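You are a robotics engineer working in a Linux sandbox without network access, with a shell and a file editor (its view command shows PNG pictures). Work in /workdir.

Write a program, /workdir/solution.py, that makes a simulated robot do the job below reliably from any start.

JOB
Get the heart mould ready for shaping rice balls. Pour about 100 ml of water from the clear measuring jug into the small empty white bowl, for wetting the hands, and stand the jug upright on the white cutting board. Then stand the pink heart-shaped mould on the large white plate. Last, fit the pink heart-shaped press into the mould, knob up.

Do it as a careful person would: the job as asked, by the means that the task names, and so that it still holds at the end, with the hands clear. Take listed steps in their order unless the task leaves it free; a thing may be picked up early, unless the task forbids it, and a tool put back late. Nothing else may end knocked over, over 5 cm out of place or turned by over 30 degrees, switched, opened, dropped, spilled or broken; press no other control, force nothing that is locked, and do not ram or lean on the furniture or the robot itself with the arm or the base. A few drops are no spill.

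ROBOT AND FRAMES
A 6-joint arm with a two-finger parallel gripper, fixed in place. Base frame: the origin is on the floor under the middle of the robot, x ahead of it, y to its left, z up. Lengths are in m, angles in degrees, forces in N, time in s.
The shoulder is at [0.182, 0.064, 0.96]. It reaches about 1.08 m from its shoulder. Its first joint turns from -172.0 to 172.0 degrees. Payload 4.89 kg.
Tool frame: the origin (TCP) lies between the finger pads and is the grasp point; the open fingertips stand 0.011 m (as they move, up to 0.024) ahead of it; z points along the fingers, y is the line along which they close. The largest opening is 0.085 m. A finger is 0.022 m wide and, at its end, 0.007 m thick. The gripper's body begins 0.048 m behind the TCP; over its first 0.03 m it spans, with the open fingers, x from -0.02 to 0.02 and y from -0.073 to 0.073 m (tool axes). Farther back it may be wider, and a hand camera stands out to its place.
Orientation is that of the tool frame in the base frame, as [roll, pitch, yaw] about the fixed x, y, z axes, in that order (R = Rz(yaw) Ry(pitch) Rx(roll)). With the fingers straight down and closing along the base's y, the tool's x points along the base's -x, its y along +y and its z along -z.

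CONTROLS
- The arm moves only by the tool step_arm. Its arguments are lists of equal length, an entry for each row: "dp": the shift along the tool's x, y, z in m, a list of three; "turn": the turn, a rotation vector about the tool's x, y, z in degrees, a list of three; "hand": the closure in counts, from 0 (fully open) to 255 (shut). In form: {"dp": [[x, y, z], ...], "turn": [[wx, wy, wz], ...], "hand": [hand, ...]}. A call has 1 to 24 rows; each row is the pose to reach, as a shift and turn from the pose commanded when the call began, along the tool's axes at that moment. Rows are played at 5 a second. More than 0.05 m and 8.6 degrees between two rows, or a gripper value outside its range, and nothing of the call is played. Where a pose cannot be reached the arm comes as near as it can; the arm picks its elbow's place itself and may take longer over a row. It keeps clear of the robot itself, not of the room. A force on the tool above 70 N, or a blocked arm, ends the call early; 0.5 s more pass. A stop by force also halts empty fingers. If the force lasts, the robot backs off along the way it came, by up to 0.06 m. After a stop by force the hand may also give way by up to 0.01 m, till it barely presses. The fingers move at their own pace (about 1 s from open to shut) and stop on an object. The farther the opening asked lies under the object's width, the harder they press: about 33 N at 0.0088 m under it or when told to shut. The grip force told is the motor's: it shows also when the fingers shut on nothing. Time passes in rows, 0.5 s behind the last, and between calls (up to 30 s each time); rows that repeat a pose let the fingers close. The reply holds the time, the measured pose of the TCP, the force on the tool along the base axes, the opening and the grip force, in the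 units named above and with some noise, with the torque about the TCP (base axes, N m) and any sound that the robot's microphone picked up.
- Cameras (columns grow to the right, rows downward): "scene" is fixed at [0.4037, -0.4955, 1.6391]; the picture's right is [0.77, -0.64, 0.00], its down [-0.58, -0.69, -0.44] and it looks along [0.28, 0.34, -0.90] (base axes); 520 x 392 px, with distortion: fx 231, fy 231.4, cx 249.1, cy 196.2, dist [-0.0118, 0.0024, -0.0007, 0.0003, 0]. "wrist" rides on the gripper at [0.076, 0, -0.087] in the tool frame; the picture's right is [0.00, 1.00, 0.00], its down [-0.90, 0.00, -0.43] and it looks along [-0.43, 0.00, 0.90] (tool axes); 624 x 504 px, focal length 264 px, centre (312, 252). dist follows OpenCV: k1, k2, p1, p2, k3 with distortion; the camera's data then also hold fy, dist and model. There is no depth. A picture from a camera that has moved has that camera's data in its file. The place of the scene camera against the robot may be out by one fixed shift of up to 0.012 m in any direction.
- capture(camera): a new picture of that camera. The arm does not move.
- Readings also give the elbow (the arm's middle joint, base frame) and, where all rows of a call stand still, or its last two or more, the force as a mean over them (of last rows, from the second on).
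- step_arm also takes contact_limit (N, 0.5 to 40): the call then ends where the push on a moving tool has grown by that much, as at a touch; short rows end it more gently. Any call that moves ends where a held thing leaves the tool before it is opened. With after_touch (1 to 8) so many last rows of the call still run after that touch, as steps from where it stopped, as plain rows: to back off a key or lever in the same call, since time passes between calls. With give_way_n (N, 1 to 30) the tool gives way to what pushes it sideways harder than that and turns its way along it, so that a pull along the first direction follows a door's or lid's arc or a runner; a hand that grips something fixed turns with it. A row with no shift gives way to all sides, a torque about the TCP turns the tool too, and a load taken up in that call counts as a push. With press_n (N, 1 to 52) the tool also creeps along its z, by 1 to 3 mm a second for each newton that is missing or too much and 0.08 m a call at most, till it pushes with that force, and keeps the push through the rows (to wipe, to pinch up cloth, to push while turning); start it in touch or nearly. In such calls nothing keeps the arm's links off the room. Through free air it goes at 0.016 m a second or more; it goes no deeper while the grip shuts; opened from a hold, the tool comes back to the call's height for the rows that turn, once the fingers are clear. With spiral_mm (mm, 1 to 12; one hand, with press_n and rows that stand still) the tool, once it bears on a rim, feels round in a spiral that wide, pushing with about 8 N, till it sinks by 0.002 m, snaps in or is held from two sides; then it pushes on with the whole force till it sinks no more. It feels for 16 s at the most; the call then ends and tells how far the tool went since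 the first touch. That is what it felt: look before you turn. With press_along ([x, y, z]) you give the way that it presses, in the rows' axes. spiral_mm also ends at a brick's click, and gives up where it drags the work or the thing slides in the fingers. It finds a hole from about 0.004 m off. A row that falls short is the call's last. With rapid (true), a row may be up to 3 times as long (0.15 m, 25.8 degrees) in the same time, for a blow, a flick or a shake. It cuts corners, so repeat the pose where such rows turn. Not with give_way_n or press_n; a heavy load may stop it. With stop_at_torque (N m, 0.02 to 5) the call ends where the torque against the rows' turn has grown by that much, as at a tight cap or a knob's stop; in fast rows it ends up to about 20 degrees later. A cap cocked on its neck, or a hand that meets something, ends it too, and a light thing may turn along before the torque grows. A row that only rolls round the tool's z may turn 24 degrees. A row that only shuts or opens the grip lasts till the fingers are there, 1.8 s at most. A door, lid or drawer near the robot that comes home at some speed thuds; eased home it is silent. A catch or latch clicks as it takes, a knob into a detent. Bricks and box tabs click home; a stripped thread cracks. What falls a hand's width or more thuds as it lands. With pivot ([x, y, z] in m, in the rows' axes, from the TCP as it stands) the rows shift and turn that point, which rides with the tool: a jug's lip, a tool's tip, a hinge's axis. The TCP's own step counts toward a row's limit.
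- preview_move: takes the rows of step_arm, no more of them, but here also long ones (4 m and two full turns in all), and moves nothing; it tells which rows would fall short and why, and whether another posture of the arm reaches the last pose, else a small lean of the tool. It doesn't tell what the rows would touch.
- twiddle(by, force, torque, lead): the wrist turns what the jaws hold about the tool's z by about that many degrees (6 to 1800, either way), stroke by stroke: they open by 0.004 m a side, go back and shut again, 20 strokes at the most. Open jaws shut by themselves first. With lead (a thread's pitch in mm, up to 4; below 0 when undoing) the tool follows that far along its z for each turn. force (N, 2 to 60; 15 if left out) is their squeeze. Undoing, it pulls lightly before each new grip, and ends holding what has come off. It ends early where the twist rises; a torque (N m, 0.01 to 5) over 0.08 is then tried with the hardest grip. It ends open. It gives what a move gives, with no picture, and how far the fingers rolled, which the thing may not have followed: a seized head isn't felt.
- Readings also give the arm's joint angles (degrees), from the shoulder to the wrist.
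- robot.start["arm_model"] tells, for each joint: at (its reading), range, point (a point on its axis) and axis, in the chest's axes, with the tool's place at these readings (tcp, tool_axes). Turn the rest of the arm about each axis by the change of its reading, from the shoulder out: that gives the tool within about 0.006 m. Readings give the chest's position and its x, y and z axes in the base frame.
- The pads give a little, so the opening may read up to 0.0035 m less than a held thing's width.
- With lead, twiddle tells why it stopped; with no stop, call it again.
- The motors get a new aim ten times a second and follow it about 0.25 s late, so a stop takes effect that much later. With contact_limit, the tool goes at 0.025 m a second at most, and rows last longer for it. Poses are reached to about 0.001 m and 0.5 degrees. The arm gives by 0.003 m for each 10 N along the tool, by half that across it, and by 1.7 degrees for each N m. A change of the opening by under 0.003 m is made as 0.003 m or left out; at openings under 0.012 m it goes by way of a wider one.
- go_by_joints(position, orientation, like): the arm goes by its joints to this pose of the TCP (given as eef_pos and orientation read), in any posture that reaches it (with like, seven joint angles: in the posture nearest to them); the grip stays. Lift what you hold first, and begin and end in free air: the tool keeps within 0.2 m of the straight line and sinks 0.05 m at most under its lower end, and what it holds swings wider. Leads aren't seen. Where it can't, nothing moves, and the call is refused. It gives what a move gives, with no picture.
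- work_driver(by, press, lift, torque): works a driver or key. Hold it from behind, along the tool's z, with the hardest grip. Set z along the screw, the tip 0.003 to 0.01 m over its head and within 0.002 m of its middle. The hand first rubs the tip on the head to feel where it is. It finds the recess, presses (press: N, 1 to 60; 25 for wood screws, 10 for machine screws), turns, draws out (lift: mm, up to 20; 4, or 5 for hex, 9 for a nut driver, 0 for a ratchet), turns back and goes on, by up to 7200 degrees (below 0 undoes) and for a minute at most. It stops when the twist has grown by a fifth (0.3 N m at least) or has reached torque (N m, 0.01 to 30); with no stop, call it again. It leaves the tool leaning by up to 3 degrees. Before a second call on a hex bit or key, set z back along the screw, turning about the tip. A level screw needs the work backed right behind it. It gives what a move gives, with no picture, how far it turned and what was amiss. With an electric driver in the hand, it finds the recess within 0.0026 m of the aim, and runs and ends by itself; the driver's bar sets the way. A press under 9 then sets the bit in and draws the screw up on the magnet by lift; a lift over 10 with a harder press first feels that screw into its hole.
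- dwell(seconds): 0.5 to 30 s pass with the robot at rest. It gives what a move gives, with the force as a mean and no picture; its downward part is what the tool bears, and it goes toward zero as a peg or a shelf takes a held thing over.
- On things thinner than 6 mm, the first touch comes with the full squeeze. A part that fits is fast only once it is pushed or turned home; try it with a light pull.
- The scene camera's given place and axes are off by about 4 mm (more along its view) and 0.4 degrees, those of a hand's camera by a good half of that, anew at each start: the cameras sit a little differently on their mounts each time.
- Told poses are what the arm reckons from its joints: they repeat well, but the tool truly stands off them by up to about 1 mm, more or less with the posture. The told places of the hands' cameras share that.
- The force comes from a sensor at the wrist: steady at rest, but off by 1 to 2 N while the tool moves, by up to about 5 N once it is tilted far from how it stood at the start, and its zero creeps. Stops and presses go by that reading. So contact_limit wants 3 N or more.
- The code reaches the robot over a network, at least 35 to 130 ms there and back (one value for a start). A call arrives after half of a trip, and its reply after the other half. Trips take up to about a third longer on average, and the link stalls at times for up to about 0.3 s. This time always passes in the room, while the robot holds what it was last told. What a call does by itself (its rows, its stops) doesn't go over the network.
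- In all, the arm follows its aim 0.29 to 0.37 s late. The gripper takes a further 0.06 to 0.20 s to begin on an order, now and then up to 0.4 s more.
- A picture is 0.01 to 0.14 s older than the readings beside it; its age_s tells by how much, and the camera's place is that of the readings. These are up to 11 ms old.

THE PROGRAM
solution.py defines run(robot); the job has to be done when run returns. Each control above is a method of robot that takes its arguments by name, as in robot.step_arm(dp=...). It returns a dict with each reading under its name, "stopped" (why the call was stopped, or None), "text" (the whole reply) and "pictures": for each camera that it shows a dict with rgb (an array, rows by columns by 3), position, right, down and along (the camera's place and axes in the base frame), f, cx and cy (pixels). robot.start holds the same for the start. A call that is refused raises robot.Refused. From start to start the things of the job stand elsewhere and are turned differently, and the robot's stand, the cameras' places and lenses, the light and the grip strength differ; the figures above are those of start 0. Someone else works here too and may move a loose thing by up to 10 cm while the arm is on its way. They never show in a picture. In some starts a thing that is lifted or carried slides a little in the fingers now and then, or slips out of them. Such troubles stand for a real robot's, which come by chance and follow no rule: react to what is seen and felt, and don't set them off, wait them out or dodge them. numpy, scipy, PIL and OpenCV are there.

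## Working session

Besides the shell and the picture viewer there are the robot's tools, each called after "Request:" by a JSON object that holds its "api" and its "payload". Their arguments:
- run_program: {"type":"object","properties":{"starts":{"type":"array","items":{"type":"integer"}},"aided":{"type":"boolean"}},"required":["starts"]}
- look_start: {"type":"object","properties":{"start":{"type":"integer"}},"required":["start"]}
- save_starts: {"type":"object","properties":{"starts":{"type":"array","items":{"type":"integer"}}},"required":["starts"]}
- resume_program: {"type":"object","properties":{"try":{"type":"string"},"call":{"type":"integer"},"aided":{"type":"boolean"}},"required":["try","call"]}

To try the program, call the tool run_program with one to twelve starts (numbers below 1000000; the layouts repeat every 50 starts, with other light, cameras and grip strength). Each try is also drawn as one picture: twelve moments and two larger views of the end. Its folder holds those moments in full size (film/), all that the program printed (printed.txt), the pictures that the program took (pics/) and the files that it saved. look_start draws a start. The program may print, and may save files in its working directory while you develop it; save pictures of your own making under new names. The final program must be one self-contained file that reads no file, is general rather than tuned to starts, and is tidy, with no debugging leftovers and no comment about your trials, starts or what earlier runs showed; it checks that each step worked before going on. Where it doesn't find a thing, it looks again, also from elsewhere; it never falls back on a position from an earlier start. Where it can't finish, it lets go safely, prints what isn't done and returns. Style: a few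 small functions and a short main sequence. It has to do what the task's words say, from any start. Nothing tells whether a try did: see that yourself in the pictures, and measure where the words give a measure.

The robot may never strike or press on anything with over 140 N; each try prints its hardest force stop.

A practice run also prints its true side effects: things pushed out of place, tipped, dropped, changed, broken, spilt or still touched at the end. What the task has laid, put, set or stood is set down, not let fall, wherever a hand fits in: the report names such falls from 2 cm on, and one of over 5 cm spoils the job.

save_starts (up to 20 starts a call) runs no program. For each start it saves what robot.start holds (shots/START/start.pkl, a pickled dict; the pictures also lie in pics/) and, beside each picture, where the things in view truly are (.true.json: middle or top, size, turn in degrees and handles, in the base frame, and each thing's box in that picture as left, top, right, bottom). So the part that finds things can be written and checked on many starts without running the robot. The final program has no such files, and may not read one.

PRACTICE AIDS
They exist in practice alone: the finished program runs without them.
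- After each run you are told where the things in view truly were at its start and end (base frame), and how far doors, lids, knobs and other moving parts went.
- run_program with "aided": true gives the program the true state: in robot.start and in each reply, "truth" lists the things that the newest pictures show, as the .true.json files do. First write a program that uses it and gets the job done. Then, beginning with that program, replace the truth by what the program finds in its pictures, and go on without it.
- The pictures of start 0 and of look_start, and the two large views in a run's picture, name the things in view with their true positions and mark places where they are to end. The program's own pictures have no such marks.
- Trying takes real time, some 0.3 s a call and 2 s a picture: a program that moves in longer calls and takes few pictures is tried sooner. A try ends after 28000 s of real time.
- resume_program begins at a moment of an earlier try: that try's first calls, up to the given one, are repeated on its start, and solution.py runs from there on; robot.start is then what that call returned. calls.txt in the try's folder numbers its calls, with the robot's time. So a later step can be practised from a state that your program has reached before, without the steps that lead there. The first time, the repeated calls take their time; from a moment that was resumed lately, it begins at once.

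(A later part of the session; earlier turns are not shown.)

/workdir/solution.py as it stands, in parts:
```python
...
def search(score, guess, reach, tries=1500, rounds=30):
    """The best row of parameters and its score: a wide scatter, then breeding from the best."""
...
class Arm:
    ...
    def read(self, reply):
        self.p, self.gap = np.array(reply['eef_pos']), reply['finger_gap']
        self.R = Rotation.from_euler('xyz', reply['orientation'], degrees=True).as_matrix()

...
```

View /workdir/runs/039_start212/film.png

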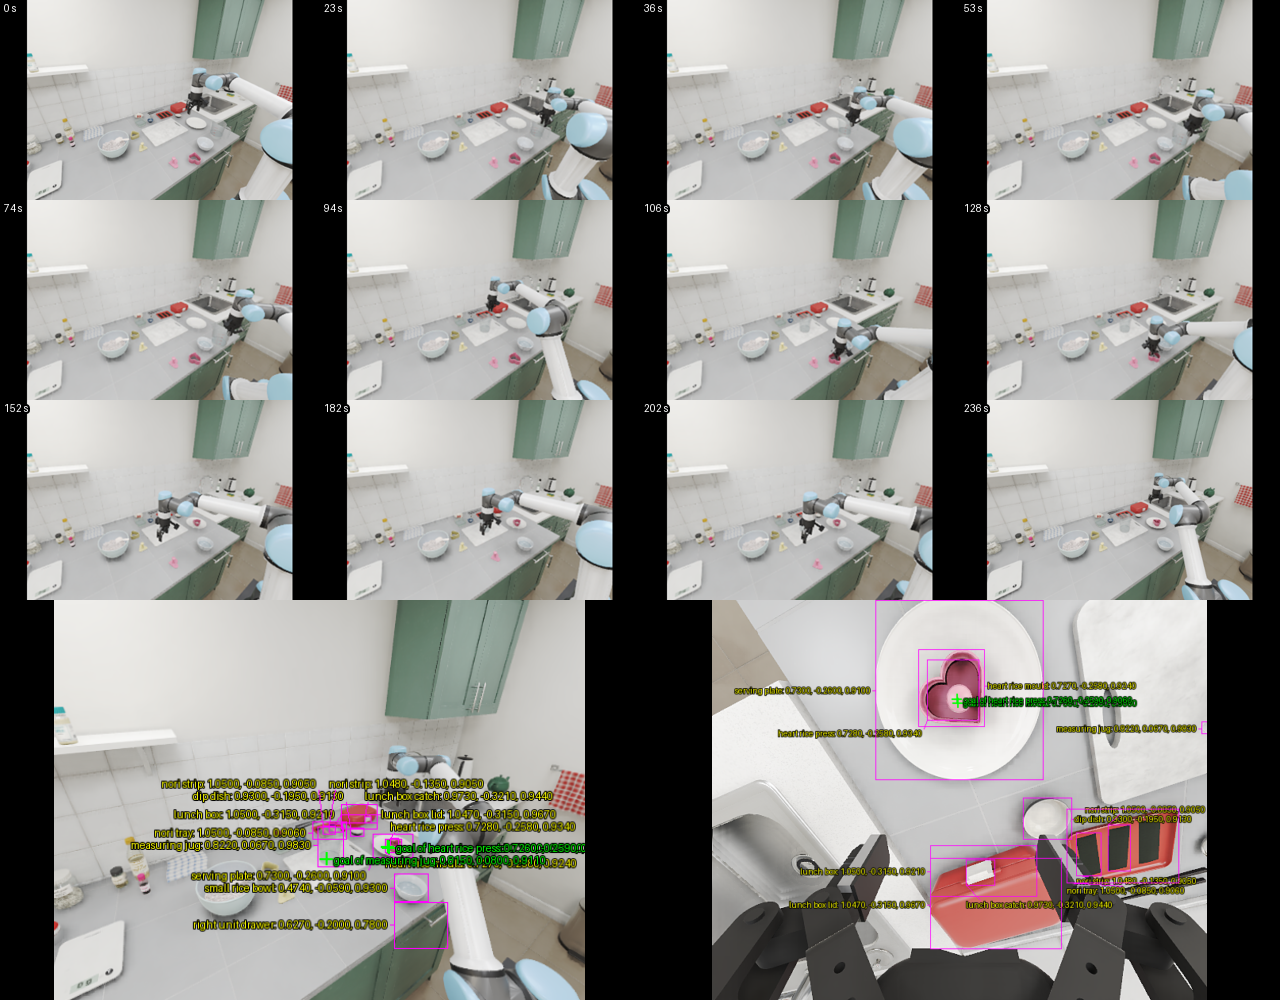

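Request:
{"api": "run_program", "payload": {"starts": [303,307,309,314,316,320,323,328,332,339,343,346]}}

```text
start 303: the program ran to its end; ended at 176 s after 98 calls; force stops 0; side effects: none; picture: runs/040_start303/film.png
truly, at the start (base frame, m): measuring jug middle [0.438, -0.346, 0.972], turned 104.0 degrees; small rice bowl middle [0.466, -0.056, 0.93], turned -116.0 degrees; board top [0.765, 0.08, 0.911], turned -88.0 degrees; heart rice mould middle [0.476, 0.158, 0.918], turned 91.0 degrees; serving plate top [0.694, -0.241, 0.906], turned -8.0 degrees; heart rice press middle [0.442, 0.264, 0.928], turned -108.0 degrees; heart mould top [0.475, 0.158, 0.9], turned 91.0 degrees
truly, at the end (base frame, m): measuring jug middle [0.77, 0.066, 0.983], turned -60.0 degrees; small rice bowl middle [0.466, -0.056, 0.93], turned -116.0 degrees; heart rice mould middle [0.693, -0.241, 0.924], turned 27.0 degrees; serving plate top [0.694, -0.241, 0.906], turned -8.0 degrees; heart rice press middle [0.692, -0.24, 0.934], turned 27.0 degrees; heart mould top [0.693, -0.24, 0.906], turned 27.0 degrees; serving plate middle [0.694, -0.241, 0.91], turned -8.0 degrees; lunch box catch middle [0.923, -0.32, 0.944], turned to 0.0 degrees (shut 0.0, open 100.0); dip dish middle [0.88, -0.195, 0.913], turned -90.0 degrees; lunch box lid middle [0.997, -0.315, 0.967], turned to -0.0 degrees (shut 0.0, open 105.0); lunch box middle [1.0, -0.315, 0.921], turned -86.0 degrees; nori strip middle [0.998, -0.135, 0.905], its own corners [[0.95, -0.119, 0.904], [0.95, -0.151, 0.904], [1.045, -0.151, 0.904], [1.045, -0.119, 0.904]], 100% lying open; nori strip middle [1.0, -0.085, 0.905], its own corners [[0.954, -0.064, 0.904], [0.951,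 -0.097, 0.904], [1.046, -0.106, 0.904], [1.049, -0.073, 0.904]], 100% lying open; nori tray middle [1.0, -0.085, 0.906], turned -93.0 degrees; right unit drawer middle [0.577, -0.2, 0.78], slid to 0.0 (shut 0.0, open 0.475); nori strip middle [1.002, -0.035, 0.905], its own corners [[0.955, -0.018, 0.904], [0.954, -0.051, 0.904], [1.049, -0.052, 0.904], [1.05, -0.019, 0.904]], 100% lying open
truly, parts that move: right unit drawer slides from 0 (shut) to 475 (open) mm: 0 at the start, 0 to 0 on the way, 0 at the end; lunch box catch turns from 0 (shut) to 100 (open) degrees: 0 at the start, 0 to 0 on the way, 0 at the end; lunch box lid turns from 0 (shut) to 105 (open) degrees: -0 at the start, -0 to -0 on the way, -0 at the end
Done, with about 99 ml in the bowl.

start 307: the program ran to its end; ended at 175 s after 104 calls; force stops 0; side effects: none; picture: runs/040_start307/film.png
truly, at the start (base frame, m): measuring jug middle [0.457, -0.427, 0.972], turned 1.0 degrees; small rice bowl middle [0.486, -0.164, 0.93], turned 103.0 degrees; board top [0.815, 0.03, 0.911], turned -89.0 degrees; heart rice mould middle [0.6, -0.017, 0.918], turned -99.0 degrees; serving plate top [0.705, -0.312, 0.906], turned -97.0 degrees; heart rice press middle [0.577, 0.279, 0.928], turned -28.0 degrees; heart mould top [0.601, -0.017, 0.9], turned -99.0 degrees
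truly, at the end (base frame, m): measuring jug middle [0.821, 0.014, 0.983], turned -63.0 degrees; small rice bowl middle [0.486, -0.164, 0.93], turned 103.0 degrees; board top [0.815, 0.03, 0.911], turned -89.0 degrees; heart rice mould middle [0.705, -0.313, 0.924], turned -73.0 degrees; serving plate top [0.705, -0.312, 0.906], turned -97.0 degrees; heart rice press middle [0.705, -0.314, 0.934], turned -72.0 degrees; heart mould top [0.706, -0.313, 0.906], turned -73.0 degrees; serving plate middle [0.705, -0.312, 0.91], turned -97.0 degrees; lunch box catch middle [0.973, -0.371, 0.944], turned to 0.0 degrees (shut 0.0, open 100.0); dip dish middle [0.93, -0.245, 0.913], turned -90.0 degrees; lunch box lid middle [1.047, -0.365, 0.967], turned to -0.0 degrees (shut 0.0, open 105.0); lunch box middle [1.05, -0.365, 0.921], turned -86.0 degrees; right unit drawer middle [0.627, -0.25, 0.78], slid to 0.0 (shut 0.0, open 0.475); nori strip middle [1.048, -0.185, 0.905], its own corners [[1.0, -0.169, 0.904], [1.0, -0.202, 0.904], [1.095, -0.202, 0.904], [1.095, -0.169, 0.904]], 100% lying open; nori strip middle [1.05, -0.135, 0.905], its own corners [[1.004, -0.115, 0.904], [1.001, -0.147, 0.904], [1.096, -0.156, 0.904], [1.099, -0.123, 0.904]], 100% lying open; nori tray middle [1.05, -0.135, 0.906], turned -93.0 degrees
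truly, parts that move: right unit drawer slides from 0 (shut) to 475 (open) mm: 0 at the start, 0 to 0 on the way, 0 at the end; lunch box catch turns from 0 (shut) to 100 (open) degrees: 0 at the start, 0 to 0 on the way, 0 at the end; lunch box lid turns from 0 (shut) to 105 (open) degrees: -0 at the start, -0 to -0 on the way, -0 at the end
Done, with about 105 ml in the bowl.

start 309: the program ran to its end; ended at 183 s after 103 calls; force stops 0; side effects: none; picture: runs/040_start309/film.png
truly, at the start (base frame, m): measuring jug middle [0.495, -0.341, 0.972], turned -179.0 degrees; small rice bowl middle [0.481, -0.059, 0.93], turned -108.0 degrees; board top [0.815, 0.08, 0.911], turned -89.0 degrees; heart rice mould middle [0.519, 0.099, 0.918], turned -21.0 degrees; serving plate top [0.795, -0.285, 0.906], turned -90.0 degrees; heart rice press middle [0.556, 0.5, 0.928], turned -26.0 degrees; heart mould top [0.519, 0.1, 0.9], turned -21.0 degrees
truly, at the end (base frame, m): measuring jug middle [0.823, 0.066, 0.983], turned -60.0 degrees; small rice bowl middle [0.481, -0.059, 0.93], turned -108.0 degrees; board top [0.815, 0.08, 0.911], turned -89.0 degrees; heart rice mould middle [0.794, -0.288, 0.924], turned -68.0 degrees; serving plate top [0.795, -0.285, 0.906], turned -90.0 degrees; heart rice press middle [0.793, -0.289, 0.934], turned -68.0 degrees; heart mould top [0.795, -0.288, 0.906], turned -68.0 degrees; serving plate middle [0.795, -0.285, 0.91], turned -90.0 degrees; lunch box catch middle [0.973, -0.321, 0.944], turned to 0.0 degrees (shut 0.0, open 100.0); dip dish middle [0.93, -0.195, 0.913], turned -90.0 degrees; lunch box lid middle [1.047, -0.315, 0.967], turned to -0.0 degrees (shut 0.0, open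 105.0); lunch box middle [1.05, -0.315, 0.921], turned -86.0 degrees; right unit drawer middle [0.627, -0.2, 0.78], slid to 0.0 (shut 0.0, open 0.475); nori strip middle [1.048, -0.135, 0.905], its own corners [[1.0, -0.119, 0.904], [1.0, -0.152, 0.904], [1.095, -0.152, 0.904], [1.095, -0.119, 0.904]], 100% lying open
truly, parts that move: right unit drawer slides from 0 (shut) to 475 (open) mm: 0 at the start, 0 to 0 on the way, 0 at the end; lunch box catch turns from 0 (shut) to 100 (open) degrees: 0 at the start, 0 to 0 on the way, 0 at the end; lunch box lid turns from 0 (shut) to 105 (open) degrees: -0 at the start, -0 to -0 on the way, -0 at the end; kitchen scale tare button slides from 0 (shut) to 2 (open) mm: -0 at the start, -0 to -0 on the way, -0 at the end
Done, with about 97 ml in the bowl.

start 314: the program ran to its end; ended at 178 s after 98 calls; force stops 0; side effects: none; picture: runs/040_start314/film.png
truly, at the start (base frame, m): measuring jug middle [0.504, -0.2, 0.972], turned 67.0 degrees; small rice bowl middle [0.434, 0.154, 0.93], turned 90.0 degrees; board top [0.815, 0.13, 0.911], turned -89.0 degrees; heart rice mould middle [0.429, 0.03, 0.918], turned -169.0 degrees; serving plate top [0.755, -0.261, 0.906], turned 2.0 degrees; heart rice press middle [0.535, 0.43, 0.928], turned -83.0 degrees; heart mould top [0.429, 0.029, 0.9], turned -169.0 degrees; serving plate middle [0.755, -0.261, 0.91], turned 2.0 degrees
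truly, at the end (base frame, m): measuring jug middle [0.822, 0.115, 0.983], turned -60.0 degrees; small rice bowl middle [0.434, 0.154, 0.93], turned 90.0 degrees; heart rice mould middle [0.753, -0.262, 0.924], turned 112.0 degrees; serving plate top [0.755, -0.261, 0.906], turned 2.0 degrees; heart rice press middle [0.753, -0.261, 0.934], turned 113.0 degrees; heart mould top [0.752, -0.262, 0.906], turned 112.0 degrees; serving plate middle [0.755, -0.261, 0.91], turned 2.0 degrees; lunch box catch middle [0.973, -0.271, 0.944], turned to 0.0 degrees (shut 0.0, open 100.0); lunch box lid middle [1.047, -0.265, 0.967], turned to -0.0 degrees (shut 0.0, open 105.0); dip dish middle [0.93, -0.145, 0.913], turned -90.0 degrees; lunch box middle [1.05, -0.265, 0.921], turned -86.0 degrees; nori strip middle [1.048, -0.085, 0.905], its own corners [[1.0, -0.069, 0.904], [1.0, -0.102, 0.904], [1.095, -0.102, 0.904], [1.095, -0.069, 0.904]], 100% lying open; nori strip middle [1.05, -0.035, 0.905], its own corners [[1.004, -0.015, 0.904], [1.001, -0.047, 0.904], [1.096, -0.056, 0.904], [1.099, -0.023, 0.904]], 100% lying open; nori tray middle [1.05, -0.035, 0.906], turned -93.0 degrees; right unit drawer middle [0.627, -0.15, 0.78], slid to 0.0 (shut 0.0, open 0.475); nori strip middle [1.052, 0.015, 0.905], its own corners [[1.005, 0.032, 0.904], [1.004, -0.001, 0.904], [1.099, -0.003, 0.904], [1.1, 0.03, 0.904]], 100% lying open
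truly, parts that move: right unit drawer slides from 0 (shut) to 475 (open) mm: 0 at the start, 0 to 0 on the way, 0 at the end; lunch box catch turns from 0 (shut) to 100 (open) degrees: 0 at the start, 0 to 0 on the way, 0 at the end; lunch box lid turns from 0 (shut) to 105 (open) degrees: -0 at the start, -0 to -0 on the way, -0 at the end
Done, with about 98 ml in the bowl.

start 316: the program ran to its end; ended at 178 s after 98 calls; force stops 0; side effects: none; picture: runs/040_start316/film.png
truly, at the start (base frame, m): measuring jug middle [0.469, -0.237, 0.972], turned 73.0 degrees; small rice bowl middle [0.545, 0.055, 0.93], turned -107.0 degrees; board top [0.815, 0.13, 0.911], turned -88.0 degrees; heart rice mould middle [0.482, 0.23, 0.918], turned 5.0 degrees; serving plate top [0.743, -0.225, 0.906], turned 165.0 degrees; heart rice press middle [0.432, 0.455, 0.928], turned -98.0 degrees; heart mould top [0.482, 0.231, 0.9], turned 5.0 degrees; triangle rice press middle [0.737, 0.41, 0.928], turned -90.0 degrees
truly, at the end (base frame, m): measuring jug middle [0.823, 0.115, 0.983], turned -60.0 degrees; heart rice mould middle [0.746, -0.229, 0.924], turned -66.0 degrees; serving plate top [0.743, -0.225, 0.906], turned 165.0 degrees; heart rice press middle [0.747, -0.23, 0.934], turned -66.0 degrees; heart mould top [0.747, -0.228, 0.906], turned -66.0 degrees; serving plate middle [0.743, -0.225, 0.91], turned 165.0 degrees; lunch box catch middle [0.973, -0.27, 0.944], turned to 0.0 degrees (shut 0.0, open 100.0); dip dish middle [0.93, -0.145, 0.913], turned -90.0 degrees; lunch box lid middle [1.047, -0.265, 0.967], turned to -0.0 degrees (shut 0.0, open 105.0); lunch box middle [1.05, -0.265, 0.921], turned -86.0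 degrees; nori strip middle [1.048, -0.085, 0.905], its own corners [[1.0, -0.069, 0.904], [1.0, -0.101, 0.904], [1.095, -0.101, 0.904], [1.095, -0.069, 0.904]], 100% lying open; nori strip middle [1.05, -0.035, 0.905], its own corners [[1.004, -0.014, 0.904], [1.001, -0.047, 0.904], [1.096, -0.056, 0.904], [1.099, -0.023, 0.904]], 100% lying open; nori tray middle [1.05, -0.035, 0.906], turned -93.0 degrees; right unit drawer middle [0.627, -0.15, 0.78], slid to 0.0 (shut 0.0, open 0.475); nori strip middle [1.052, 0.015, 0.905], its own corners [[1.005, 0.032, 0.904], [1.004, -0.001, 0.904], [1.099, -0.002, 0.904], [1.1, 0.031, 0.904]], 100% lying open; white board middle [0.815, 0.13, 0.905], turned -88.0 degrees
truly, parts that move: right unit drawer slides from 0 (shut) to 475 (open) mm: 0 at the start, 0 to 0 on the way, 0 at the end; right middle cupboard door turns from 0 (shut) to 108 (open) degrees: 0 at the start, 0 to 0 on the way, 0 at the end; lunch box catch turns from 0 (shut) to 100 (open) degrees: 0 at the start, 0 to 0 on the way, 0 at the end; lunch box lid turns from 0 (shut) to 105 (open) degrees: -0 at the start, -0 to -0 on the way, -0 at the end
Done, with about 99 ml in the bowl.

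start 320: the program ran to its end; ended at 175 s after 97 calls; force stops 0; side effects: none; picture: runs/040_start320/film.png
truly, at the start (base frame, m): measuring jug middle [0.511, -0.326, 0.972], turned 176.0 degrees; small rice bowl middle [0.574, 0.021, 0.93], turned 161.0 degrees; board top [0.815, 0.13, 0.911], turned -89.0 degrees; heart rice mould middle [0.43, 0.099, 0.918], turned 38.0 degrees; serving plate top [0.764, -0.24, 0.906], turned 81.0 degrees; heart rice press middle [0.473, 0.368, 0.928], turned -138.0 degrees; heart mould top [0.429, 0.1, 0.9], turned 38.0 degrees; serving plate middle [0.764, -0.24, 0.91], turned 81.0 degrees
truly, at the end (base frame, m): measuring jug middle [0.823, 0.114, 0.983], turned -60.0 degrees; small rice bowl middle [0.574, 0.021, 0.93], turned 161.0 degrees; board top [0.815, 0.13, 0.911], turned -89.0 degrees; heart rice mould middle [0.761, -0.241, 0.924], turned 28.0 degrees; serving plate top [0.764, -0.24, 0.906], turned 81.0 degrees; heart rice press middle [0.761, -0.24, 0.934], turned 28.0 degrees; heart mould top [0.761, -0.24, 0.906], turned 28.0 degrees; serving plate middle [0.764, -0.24, 0.91], turned 81.0 degrees; lunch box catch middle [0.973, -0.271, 0.944], turned to 0.0 degrees (shut 0.0, open 100.0); dip dish middle [0.93, -0.145, 0.913], turned -90.0 degrees; lunch box lid middle [1.047, -0.265, 0.967], turned to -0.0 degrees (shut 0.0, open 105.0); lunch box middle [1.05, -0.265, 0.921], turned -86.0 degrees; nori strip middle [1.048, -0.085, 0.905], its own corners [[1.0, -0.069, 0.904], [1.0, -0.102, 0.904], [1.095, -0.102, 0.904], [1.095, -0.069, 0.904]], 100% lying open; right unit drawer middle [0.627, -0.15, 0.78], slid to 0.0 (shut 0.0, open 0.475); nori strip middle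 [1.05, -0.035, 0.905], its own corners [[1.004, -0.015, 0.904], [1.001, -0.047, 0.904], [1.096, -0.056, 0.904], [1.099, -0.023, 0.904]], 100% lying open; nori tray middle [1.05, -0.035, 0.906], turned -93.0 degrees
truly, parts that move: right unit drawer slides from 0 (shut) to 475 (open) mm: 0 at the start, 0 to 0 on the way, 0 at the end; lunch box catch turns from 0 (shut) to 100 (open) degrees: 0 at the start, 0 to 0 on the way, 0 at the end; lunch box lid turns from 0 (shut) to 105 (open) degrees: -0 at the start, -0 to -0 on the way, -0 at the end
Done, with about 100 ml in the bowl.

start 323: the program ran to its end; ended at 170 s after 98 calls; force stops 0; side effects: none; picture: runs/040_start323/film.png
truly, at the start (base frame, m): measuring jug middle [0.535, -0.173, 0.972], turned -105.0 degrees; small rice bowl middle [0.446, 0.021, 0.93], turned -10.0 degrees; board top [0.815, 0.08, 0.911], turned -89.0 degrees; heart rice mould middle [0.578, 0.183, 0.918], turned 124.0 degrees; serving plate top [0.758, -0.293, 0.906], turned -174.0 degrees; heart rice press middle [0.462, 0.408, 0.928], turned 130.0 degrees; heart mould top [0.577, 0.183, 0.9], turned 124.0 degrees
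truly, at the end (base frame, m): measuring jug middle [0.822, 0.064, 0.983], turned -60.0 degrees; small rice bowl middle [0.446, 0.021, 0.93], turned -10.0 degrees; board top [0.815, 0.08, 0.911], turned -89.0 degrees; heart rice mould middle [0.76, -0.293, 0.924], turned 111.0 degrees; serving plate top [0.758, -0.293, 0.906], turned -174.0 degrees; heart rice press middle [0.759, -0.292, 0.934], turned 111.0 degrees; heart mould top [0.759, -0.293, 0.906], turned 111.0 degrees; serving plate middle [0.758, -0.293, 0.91], turned -174.0 degrees; lunch box catch middle [0.973, -0.321, 0.944], turned to 0.0 degrees (shut 0.0, open 100.0); dip dish middle [0.93, -0.195, 0.913], turned -90.0 degrees; lunch box lid middle [1.047, -0.315, 0.967], turned to -0.0 degrees (shut 0.0, open 105.0); lunch box middle [1.05, -0.315, 0.921], turned -86.0 degrees; right unit drawer middle [0.627, -0.2, 0.78], slid to 0.0 (shut 0.0, open 0.475); nori strip middle [1.048, -0.135, 0.905], its own corners [[1.0, -0.119, 0.904], [1.0, -0.152, 0.904], [1.095, -0.152, 0.904], [1.095, -0.119, 0.904]], 100% lying open; nori strip middle [1.05, -0.085, 0.905], its own corners [[1.004, -0.065, 0.904], [1.001, -0.097, 0.904], [1.096, -0.106, 0.904], [1.099, -0.073, 0.904]], 100% lying open; nori tray middle [1.05, -0.085, 0.906], turned -93.0 degrees
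truly, parts that move: right unit drawer slides from 0 (shut) to 475 (open) mm: 0 at the start, 0 to 0 on the way, 0 at the end; lunch box catch turns from 0 (shut) to 100 (open) degrees: 0 at the start, 0 to 0 on the way, 0 at the end; lunch box lid turns from 0 (shut) to 105 (open) degrees: -0 at the start, -0 to -0 on the way, -0 at the end
Done, with about 103 ml in the bowl.

start 328: the program ran to its end; ended at 215 s after 117 calls; force stops 0; side effects: none; picture: runs/040_start328/film.png
truly, at the start (base frame, m): measuring jug middle [0.552, -0.249, 0.972], turned -179.0 degrees; small rice bowl middle [0.616, 0.001, 0.93], turned 102.0 degrees; board top [0.865, 0.03, 0.911], turned -89.0 degrees; heart rice mould middle [0.478, 0.143, 0.918], turned -89.0 degrees; serving plate top [0.793, -0.364, 0.906], turned -6.0 degrees; heart rice press middle [0.531, 0.425, 0.928], turned -139.0 degrees; heart mould top [0.479, 0.143, 0.9], turned -89.0 degrees
truly, at the end (base frame, m): measuring jug middle [0.872, 0.016, 0.983], turned -61.0 degrees; small rice bowl middle [0.616, 0.001, 0.93], turned 102.0 degrees; board top [0.865, 0.03, 0.911], turned -89.0 degrees; heart rice mould middle [0.788, -0.362, 0.924], turned -73.0 degrees; serving plate top [0.793, -0.364, 0.906], turned -6.0 degrees; heart rice press middle [0.79, -0.362, 0.934], turned -73.0 degrees; heart mould top [0.789, -0.361, 0.906], turned -73.0 degrees; serving plate middle [0.793, -0.364, 0.91], turned -6.0 degrees; lunch box catch middle [1.023, -0.371, 0.944], turned to 0.0 degrees (shut 0.0, open 100.0); dip dish middle [0.98, -0.245, 0.913], turned -90.0 degrees; right unit drawer middle [0.677, -0.25, 0.78], slid to 0.0 (shut 0.0, open 0.475);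 lunch box lid middle [1.097, -0.365, 0.967], turned to -0.0 degrees (shut 0.0, open 105.0); lunch box middle [1.1, -0.365, 0.921], turned -86.0 degrees
truly, parts that move: right unit drawer slides from 0 (shut) to 475 (open) mm: 0 at the start, 0 to 0 on the way, 0 at the end; right middle cupboard door turns from 0 (shut) to 108 (open) degrees: 0 at the start, 0 to 0 on the way, 0 at the end; lunch box catch turns from 0 (shut) to 100 (open) degrees: 0 at the start, 0 to 0 on the way, 0 at the end; lunch box lid turns from 0 (shut) to 105 (open) degrees: -0 at the start, -0 to -0 on the way, -0 at the end
fit_press: what was held slipped
Done, with about 104 ml in the bowl.

start 332: the program ran to its end; ended at 204 s after 117 calls; force stops 0; side effects: none; picture: runs/040_start332/film.png
truly, at the start (base frame, m): measuring jug middle [0.465, -0.373, 0.972], turned 23.0 degrees; small rice bowl middle [0.442, 0.107, 0.93], turned 78.0 degrees; board top [0.759, 0.055, 0.911], turned -87.0 degrees; heart rice mould middle [0.561, 0.315, 0.918], turned 103.0 degrees; serving plate top [0.703, -0.273, 0.906], turned -13.0 degrees; heart rice press middle [0.437, 0.35, 0.928], turned 150.0 degrees; heart mould top [0.56, 0.315, 0.9], turned 103.0 degrees
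truly, at the end (base frame, m): measuring jug middle [0.765, 0.042, 0.983], turned -60.0 degrees; small rice bowl middle [0.442, 0.107, 0.93], turned 78.0 degrees; board top [0.759, 0.055, 0.911], turned -87.0 degrees; heart rice mould middle [0.7, -0.273, 0.924], turned 110.0 degrees; serving plate top [0.703, -0.273, 0.906], turned -13.0 degrees; heart rice press middle [0.701, -0.272, 0.934], turned 110.0 degrees; heart mould top [0.7, -0.273, 0.906], turned 110.0 degrees; serving plate middle [0.703, -0.273, 0.91], turned -13.0 degrees; lunch box catch middle [0.923, -0.32, 0.944], turned to 0.0 degrees (shut 0.0, open 100.0); dip dish middle [0.88, -0.195, 0.913], turned -90.0 degrees; lunch box lid middle [0.997, -0.315, 0.967], turned to -0.0 degrees (shut 0.0, open 105.0); lunch box middle [1.0, -0.315, 0.921], turned -86.0 degrees; nori strip middle [0.998, -0.135, 0.905], its own corners [[0.95, -0.119, 0.904], [0.95, -0.151, 0.904], [1.045, -0.151, 0.904], [1.045, -0.119, 0.904]], 100% lying open; nori strip middle [1.0, -0.085, 0.905], its own corners [[0.954, -0.064, 0.904], [0.951, -0.097, 0.904], [1.046, -0.106, 0.904], [1.049, -0.073, 0.904]], 100% lying open; nori tray middle [1.0, -0.085, 0.906], turned -93.0 degrees; right unit drawer middle [0.577, -0.2, 0.78], slid to 0.0 (shut 0.0, open 0.475)
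truly, parts that move: right unit drawer slides from 0 (shut) to 475 (open) mm: 0 at the start, 0 to 0 on the way, 0 at the end; lunch box catch turns from 0 (shut) to 100 (open) degrees: 0 at the start, 0 to 0 on the way, 0 at the end; lunch box lid turns from 0 (shut) to 105 (open) degrees: -0 at the start, -0 to -0 on the way, -0 at the end
stand_mould: it has moved, or something is in the way
Done, with about 107 ml in the bowl.

start 339: the program ran to its end; ended at 187 s after 108 calls; force stops 0; side effects: none; picture: runs/040_start339/film.png
truly, at the start (base frame, m): measuring jug middle [0.476, -0.239, 0.972], turned -104.0 degrees; small rice bowl middle [0.439, -0.009, 0.93], turned -14.0 degrees; board top [0.72, 0.114, 0.911], turned 88.0 degrees; heart rice mould middle [0.422, 0.159, 0.918], turned 114.0 degrees; serving plate top [0.764, -0.352, 0.906], turned 175.0 degrees; heart rice press middle [0.571, 0.427, 0.928], turned 30.0 degrees; heart mould top [0.421, 0.159, 0.9], turned 114.0 degrees; white board middle [0.72, 0.114, 0.905], turned 88.0 degrees; triangle rice press middle [0.687, 0.36, 0.928], turned -90.0 degrees
truly, at the end (base frame, m): measuring jug middle [0.727, 0.1, 0.983], turned -61.0 degrees; small rice bowl middle [0.439, -0.009, 0.93], turned -14.0 degrees; board top [0.72, 0.114, 0.911], turned 88.0 degrees; heart rice mould middle [0.764, -0.349, 0.924], turned 107.0 degrees; heart rice press middle [0.763, -0.349, 0.934], turned 107.0 degrees; serving plate middle [0.764, -0.352, 0.91], turned 175.0 degrees; lunch box catch middle [0.923, -0.321, 0.944], turned to 0.0 degrees (shut 0.0, open 100.0); lunch box lid middle [0.997, -0.315, 0.967], turned to -0.0 degrees (shut 0.0, open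 105.0); dip dish middle [0.88, -0.195, 0.913], turned -90.0 degrees; lunch box middle [1.0, -0.315, 0.921], turned -86.0 degrees; right unit drawer middle [0.577, -0.2, 0.78], slid to 0.0 (shut 0.0, open 0.475); nori strip middle [0.998, -0.135, 0.905], its own corners [[0.95, -0.119, 0.904], [0.95, -0.152, 0.904], [1.045, -0.152, 0.904], [1.045, -0.119, 0.904]], 100% lying open
truly, parts that move: right unit drawer slides from 0 (shut) to 475 (open) mm: 0 at the start, 0 to 0 on the way, 0 at the end; lunch box catch turns from 0 (shut) to 100 (open) degrees: 0 at the start, 0 to 0 on the way, 0 at the end; lunch box lid turns from 0 (shut) to 105 (open) degrees: -0 at the start, -0 to -0 on the way, -0 at the end
stand_mould: it has moved, or something is in the way
Done, with about 101 ml in the bowl.

start 343: the program ran to its end; ended at 175 s after 98 calls; force stops 0; side effects: none; picture: runs/040_start343/film.png
truly, at the start (base frame, m): measuring jug middle [0.417, -0.275, 0.972], turned -107.0 degrees; small rice bowl middle [0.497, -0.062, 0.93], turned 177.0 degrees; board top [0.765, 0.08, 0.911], turned -88.0 degrees; heart rice mould middle [0.456, 0.135, 0.918], turned 21.0 degrees; serving plate top [0.683, -0.24, 0.906], turned -84.0 degrees; heart rice press middle [0.557, 0.411, 0.928], turned -105.0 degrees; heart mould top [0.456, 0.136, 0.9], turned 21.0 degrees
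truly, at the end (base frame, m): measuring jug middle [0.771, 0.068, 0.983], turned -60.0 degrees; small rice bowl middle [0.497, -0.062, 0.93], turned 177.0 degrees; heart rice mould middle [0.682, -0.24, 0.924], turned 25.0 degrees; serving plate top [0.683, -0.24, 0.906], turned -84.0 degrees; heart rice press middle [0.682, -0.239, 0.934], turned 25.0 degrees; heart mould top [0.681, -0.239, 0.906], turned 25.0 degrees; serving plate middle [0.683, -0.24, 0.91], turned -84.0 degrees; lunch box catch middle [0.923, -0.32, 0.944], turned to 0.0 degrees (shut 0.0, open 100.0); dip dish middle [0.88, -0.195, 0.913], turned -90.0 degrees; lunch box lid middle [0.997, -0.315, 0.967], turned to -0.0 degrees (shut 0.0, open 105.0); lunch box middle [1.0, -0.315, 0.921], turned -86.0 degrees; nori strip middle [0.998, -0.135, 0.905], its own corners [[0.95, -0.119, 0.904], [0.95, -0.151, 0.904], [1.045, -0.151, 0.904], [1.045, -0.119, 0.904]], 100% lying open; nori strip middle [1.0, -0.085, 0.905], its own corners [[0.954, -0.064, 0.904], [0.951, -0.097, 0.904], [1.046, -0.106, 0.904], [1.049, -0.073, 0.904]], 100% lying open; nori tray middle [1.0, -0.085, 0.906], turned -93.0 degrees; right unit drawer middle [0.577, -0.2, 0.78], slid to 0.0 (shut 0.0, open 0.475); nori strip middle [1.002, -0.035, 0.905], its own corners [[0.955, -0.018, 0.904], [0.954, -0.051, 0.904], [1.049, -0.052, 0.904], [1.05, -0.019, 0.904]], 100% lying open
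truly, parts that move: right unit drawer slides from 0 (shut) to 475 (open) mm: 0 at the start, 0 to 0 on the way, 0 at the end; lunch box catch turns from 0 (shut) to 100 (open) degrees: 0 at the start, 0 to 0 on the way, 0 at the end; lunch box lid turns from 0 (shut) to 105 (open) degrees: -0 at the start, -0 to -0 on the way, -0 at the end
Done, with about 105 ml in the bowl.

start 346: the program ran to its end; ended at 172 s after 101 calls; force stops 0; side effects: none; picture: runs/040_start346/film.png
truly, at the start (base frame, m): measuring jug middle [0.579, -0.167, 0.972], turned 179.0 degrees; small rice bowl middle [0.502, 0.018, 0.93], turned 91.0 degrees; board top [0.849, 0.121, 0.911], turned -87.0 degrees; heart rice mould middle [0.626, 0.337, 0.918], turned -143.0 degrees; serving plate top [0.797, -0.204, 0.906], turned -88.0 degrees; heart rice press middle [0.541, 0.464, 0.928], turned -104.0 degrees; heart mould top [0.627, 0.336, 0.9], turned -143.0 degrees
truly, at the end (base frame, m): measuring jug middle [0.857, 0.109, 0.983], turned -60.0 degrees; small rice bowl middle [0.502, 0.018, 0.93], turned 91.0 degrees; board top [0.849, 0.121, 0.911], turned -87.0 degrees; heart rice mould middle [0.797, -0.206, 0.924], turned -149.0 degrees; serving plate top [0.797, -0.204, 0.906], turned -88.0 degrees; heart rice press middle [0.797, -0.205, 0.934], turned -150.0 degrees; heart mould top [0.797, -0.206, 0.906], turned -149.0 degrees; serving plate middle [0.797, -0.204, 0.91], turned -88.0 degrees; lunch box catch middle [1.023, -0.27, 0.944], turned to 0.0 degrees (shut 0.0, open 100.0); dip dish middle [0.98, -0.145, 0.913], turned -90.0 degrees; lunch box lid middle [1.097, -0.265, 0.967], turned to -0.0 degrees (shut 0.0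, open 105.0); lunch box middle [1.1, -0.265, 0.921], turned -86.0 degrees; right unit drawer middle [0.677, -0.15, 0.78], slid to 0.0 (shut 0.0, open 0.475); nori strip middle [1.098, -0.085, 0.905], its own corners [[1.05, -0.069, 0.904], [1.05, -0.101, 0.904], [1.145, -0.101, 0.904], [1.145, -0.069, 0.904]], 100% lying open; nori strip middle [1.1, -0.035, 0.905], its own corners [[1.054, -0.014, 0.904], [1.051, -0.047, 0.904], [1.146, -0.056, 0.904], [1.149, -0.023, 0.904]], 100% lying open; nori tray middle [1.1, -0.035, 0.906], turned -93.0 degrees
truly, parts that move: right unit drawer slides from 0 (shut) to 475 (open) mm: 0 at the start, 0 to 0 on the way, 0 at the end; lunch box catch turns from 0 (shut) to 100 (open) degrees: 0 at the start, 0 to 0 on the way, 0 at the end; right middle cupboard door turns from 0 (shut) to 108 (open) degrees: 0 at the start, 0 to 0 on the way, 0 at the end; lunch box lid turns from 0 (shut) to 105 (open) degrees: -0 at the start, -0 to -0 on the way, -0 at the end
Done, with about 98 ml in the bowl.
```

```bash
cd /workdir && cmp solution.py runs/040_start346/solution.py && cmp solution.py /tmp/solution_039.py && echo same && python - <<'E'
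import glob,cv2,numpy as np,re
ims=[]
for r in sorted(glob.glob('runs/039_*')+glob.glob('runs/040_*')):
    im=cv2.imread(sorted(glob.glob(r+'/pics/*_wrist.png'))[-1])[0:230,205:435].copy()
    ml=re.search(r'about (\d+)',open(r+'/printed.txt').read()).group(1)
    cv2.putText(im,'%s: %s ml'%(r.split('start')[1],ml),(4,222),0,0.55,(0,0,0),2); ims.append(im)
cv2.imwrite('view/ends.png',np.vstack([np.hstack(ims[k:k+6]) for k in range(0,24,6)]))
E
cat runs/039_*/printed.txt runs/040_*/printed.txt | grep -v Done | sort | uniq -c; grep -l "slipped" runs/039_*/printed.txt runs/040_*/printed.txt
```

```text
same
      2 fit_press: it has moved, or something is in the way
      2 fit_press: what was held slipped
      2 stand_mould: it has moved, or something is in the way
      2 stand_mould: what was held slipped
runs/039_start200/printed.txt
runs/039_start212/printed.txt
runs/040_start328/printed.txt
```

View /workdir/view/ends.png

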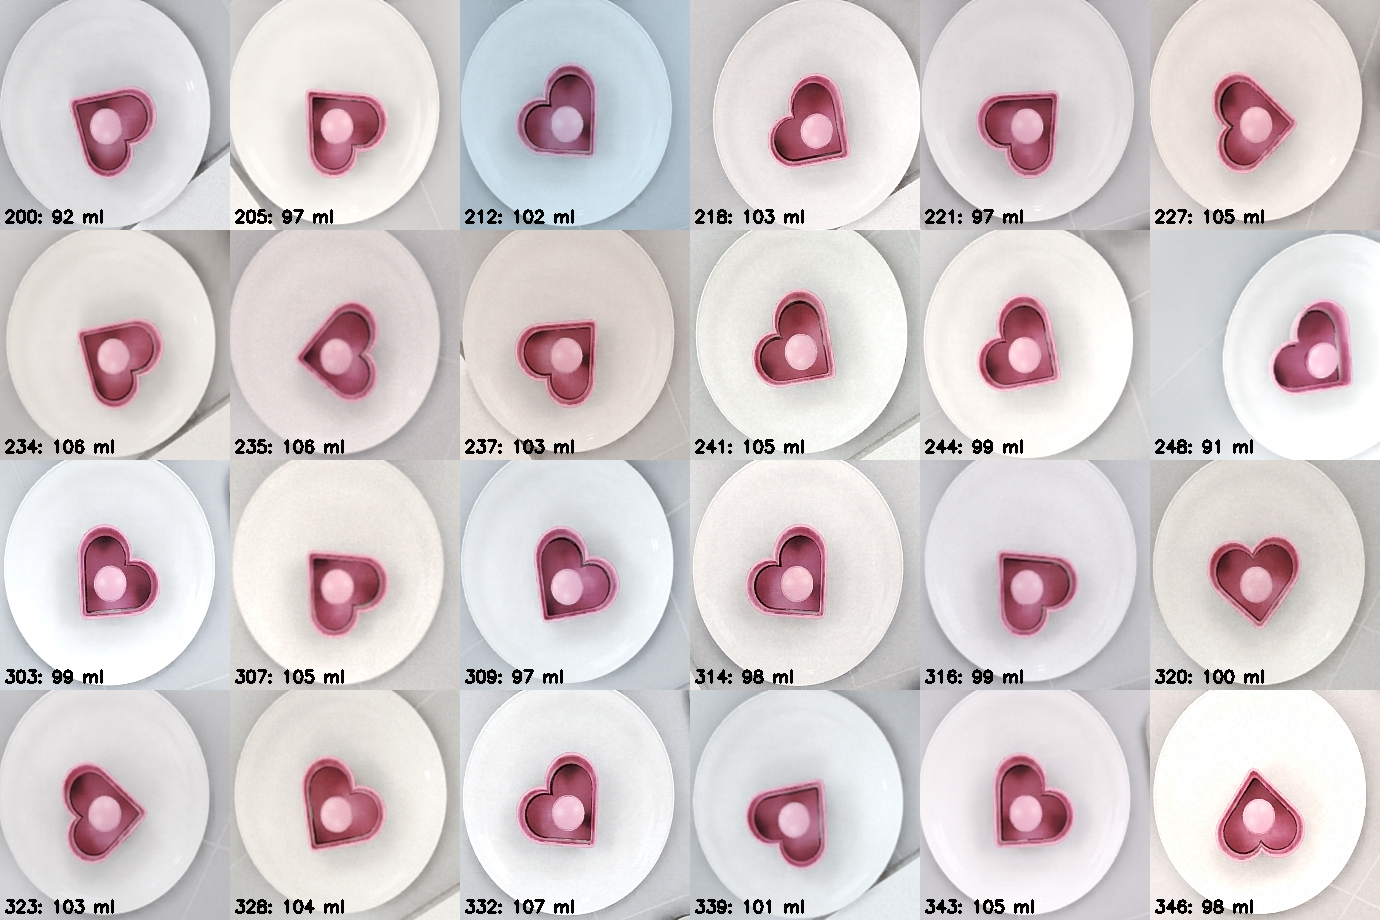

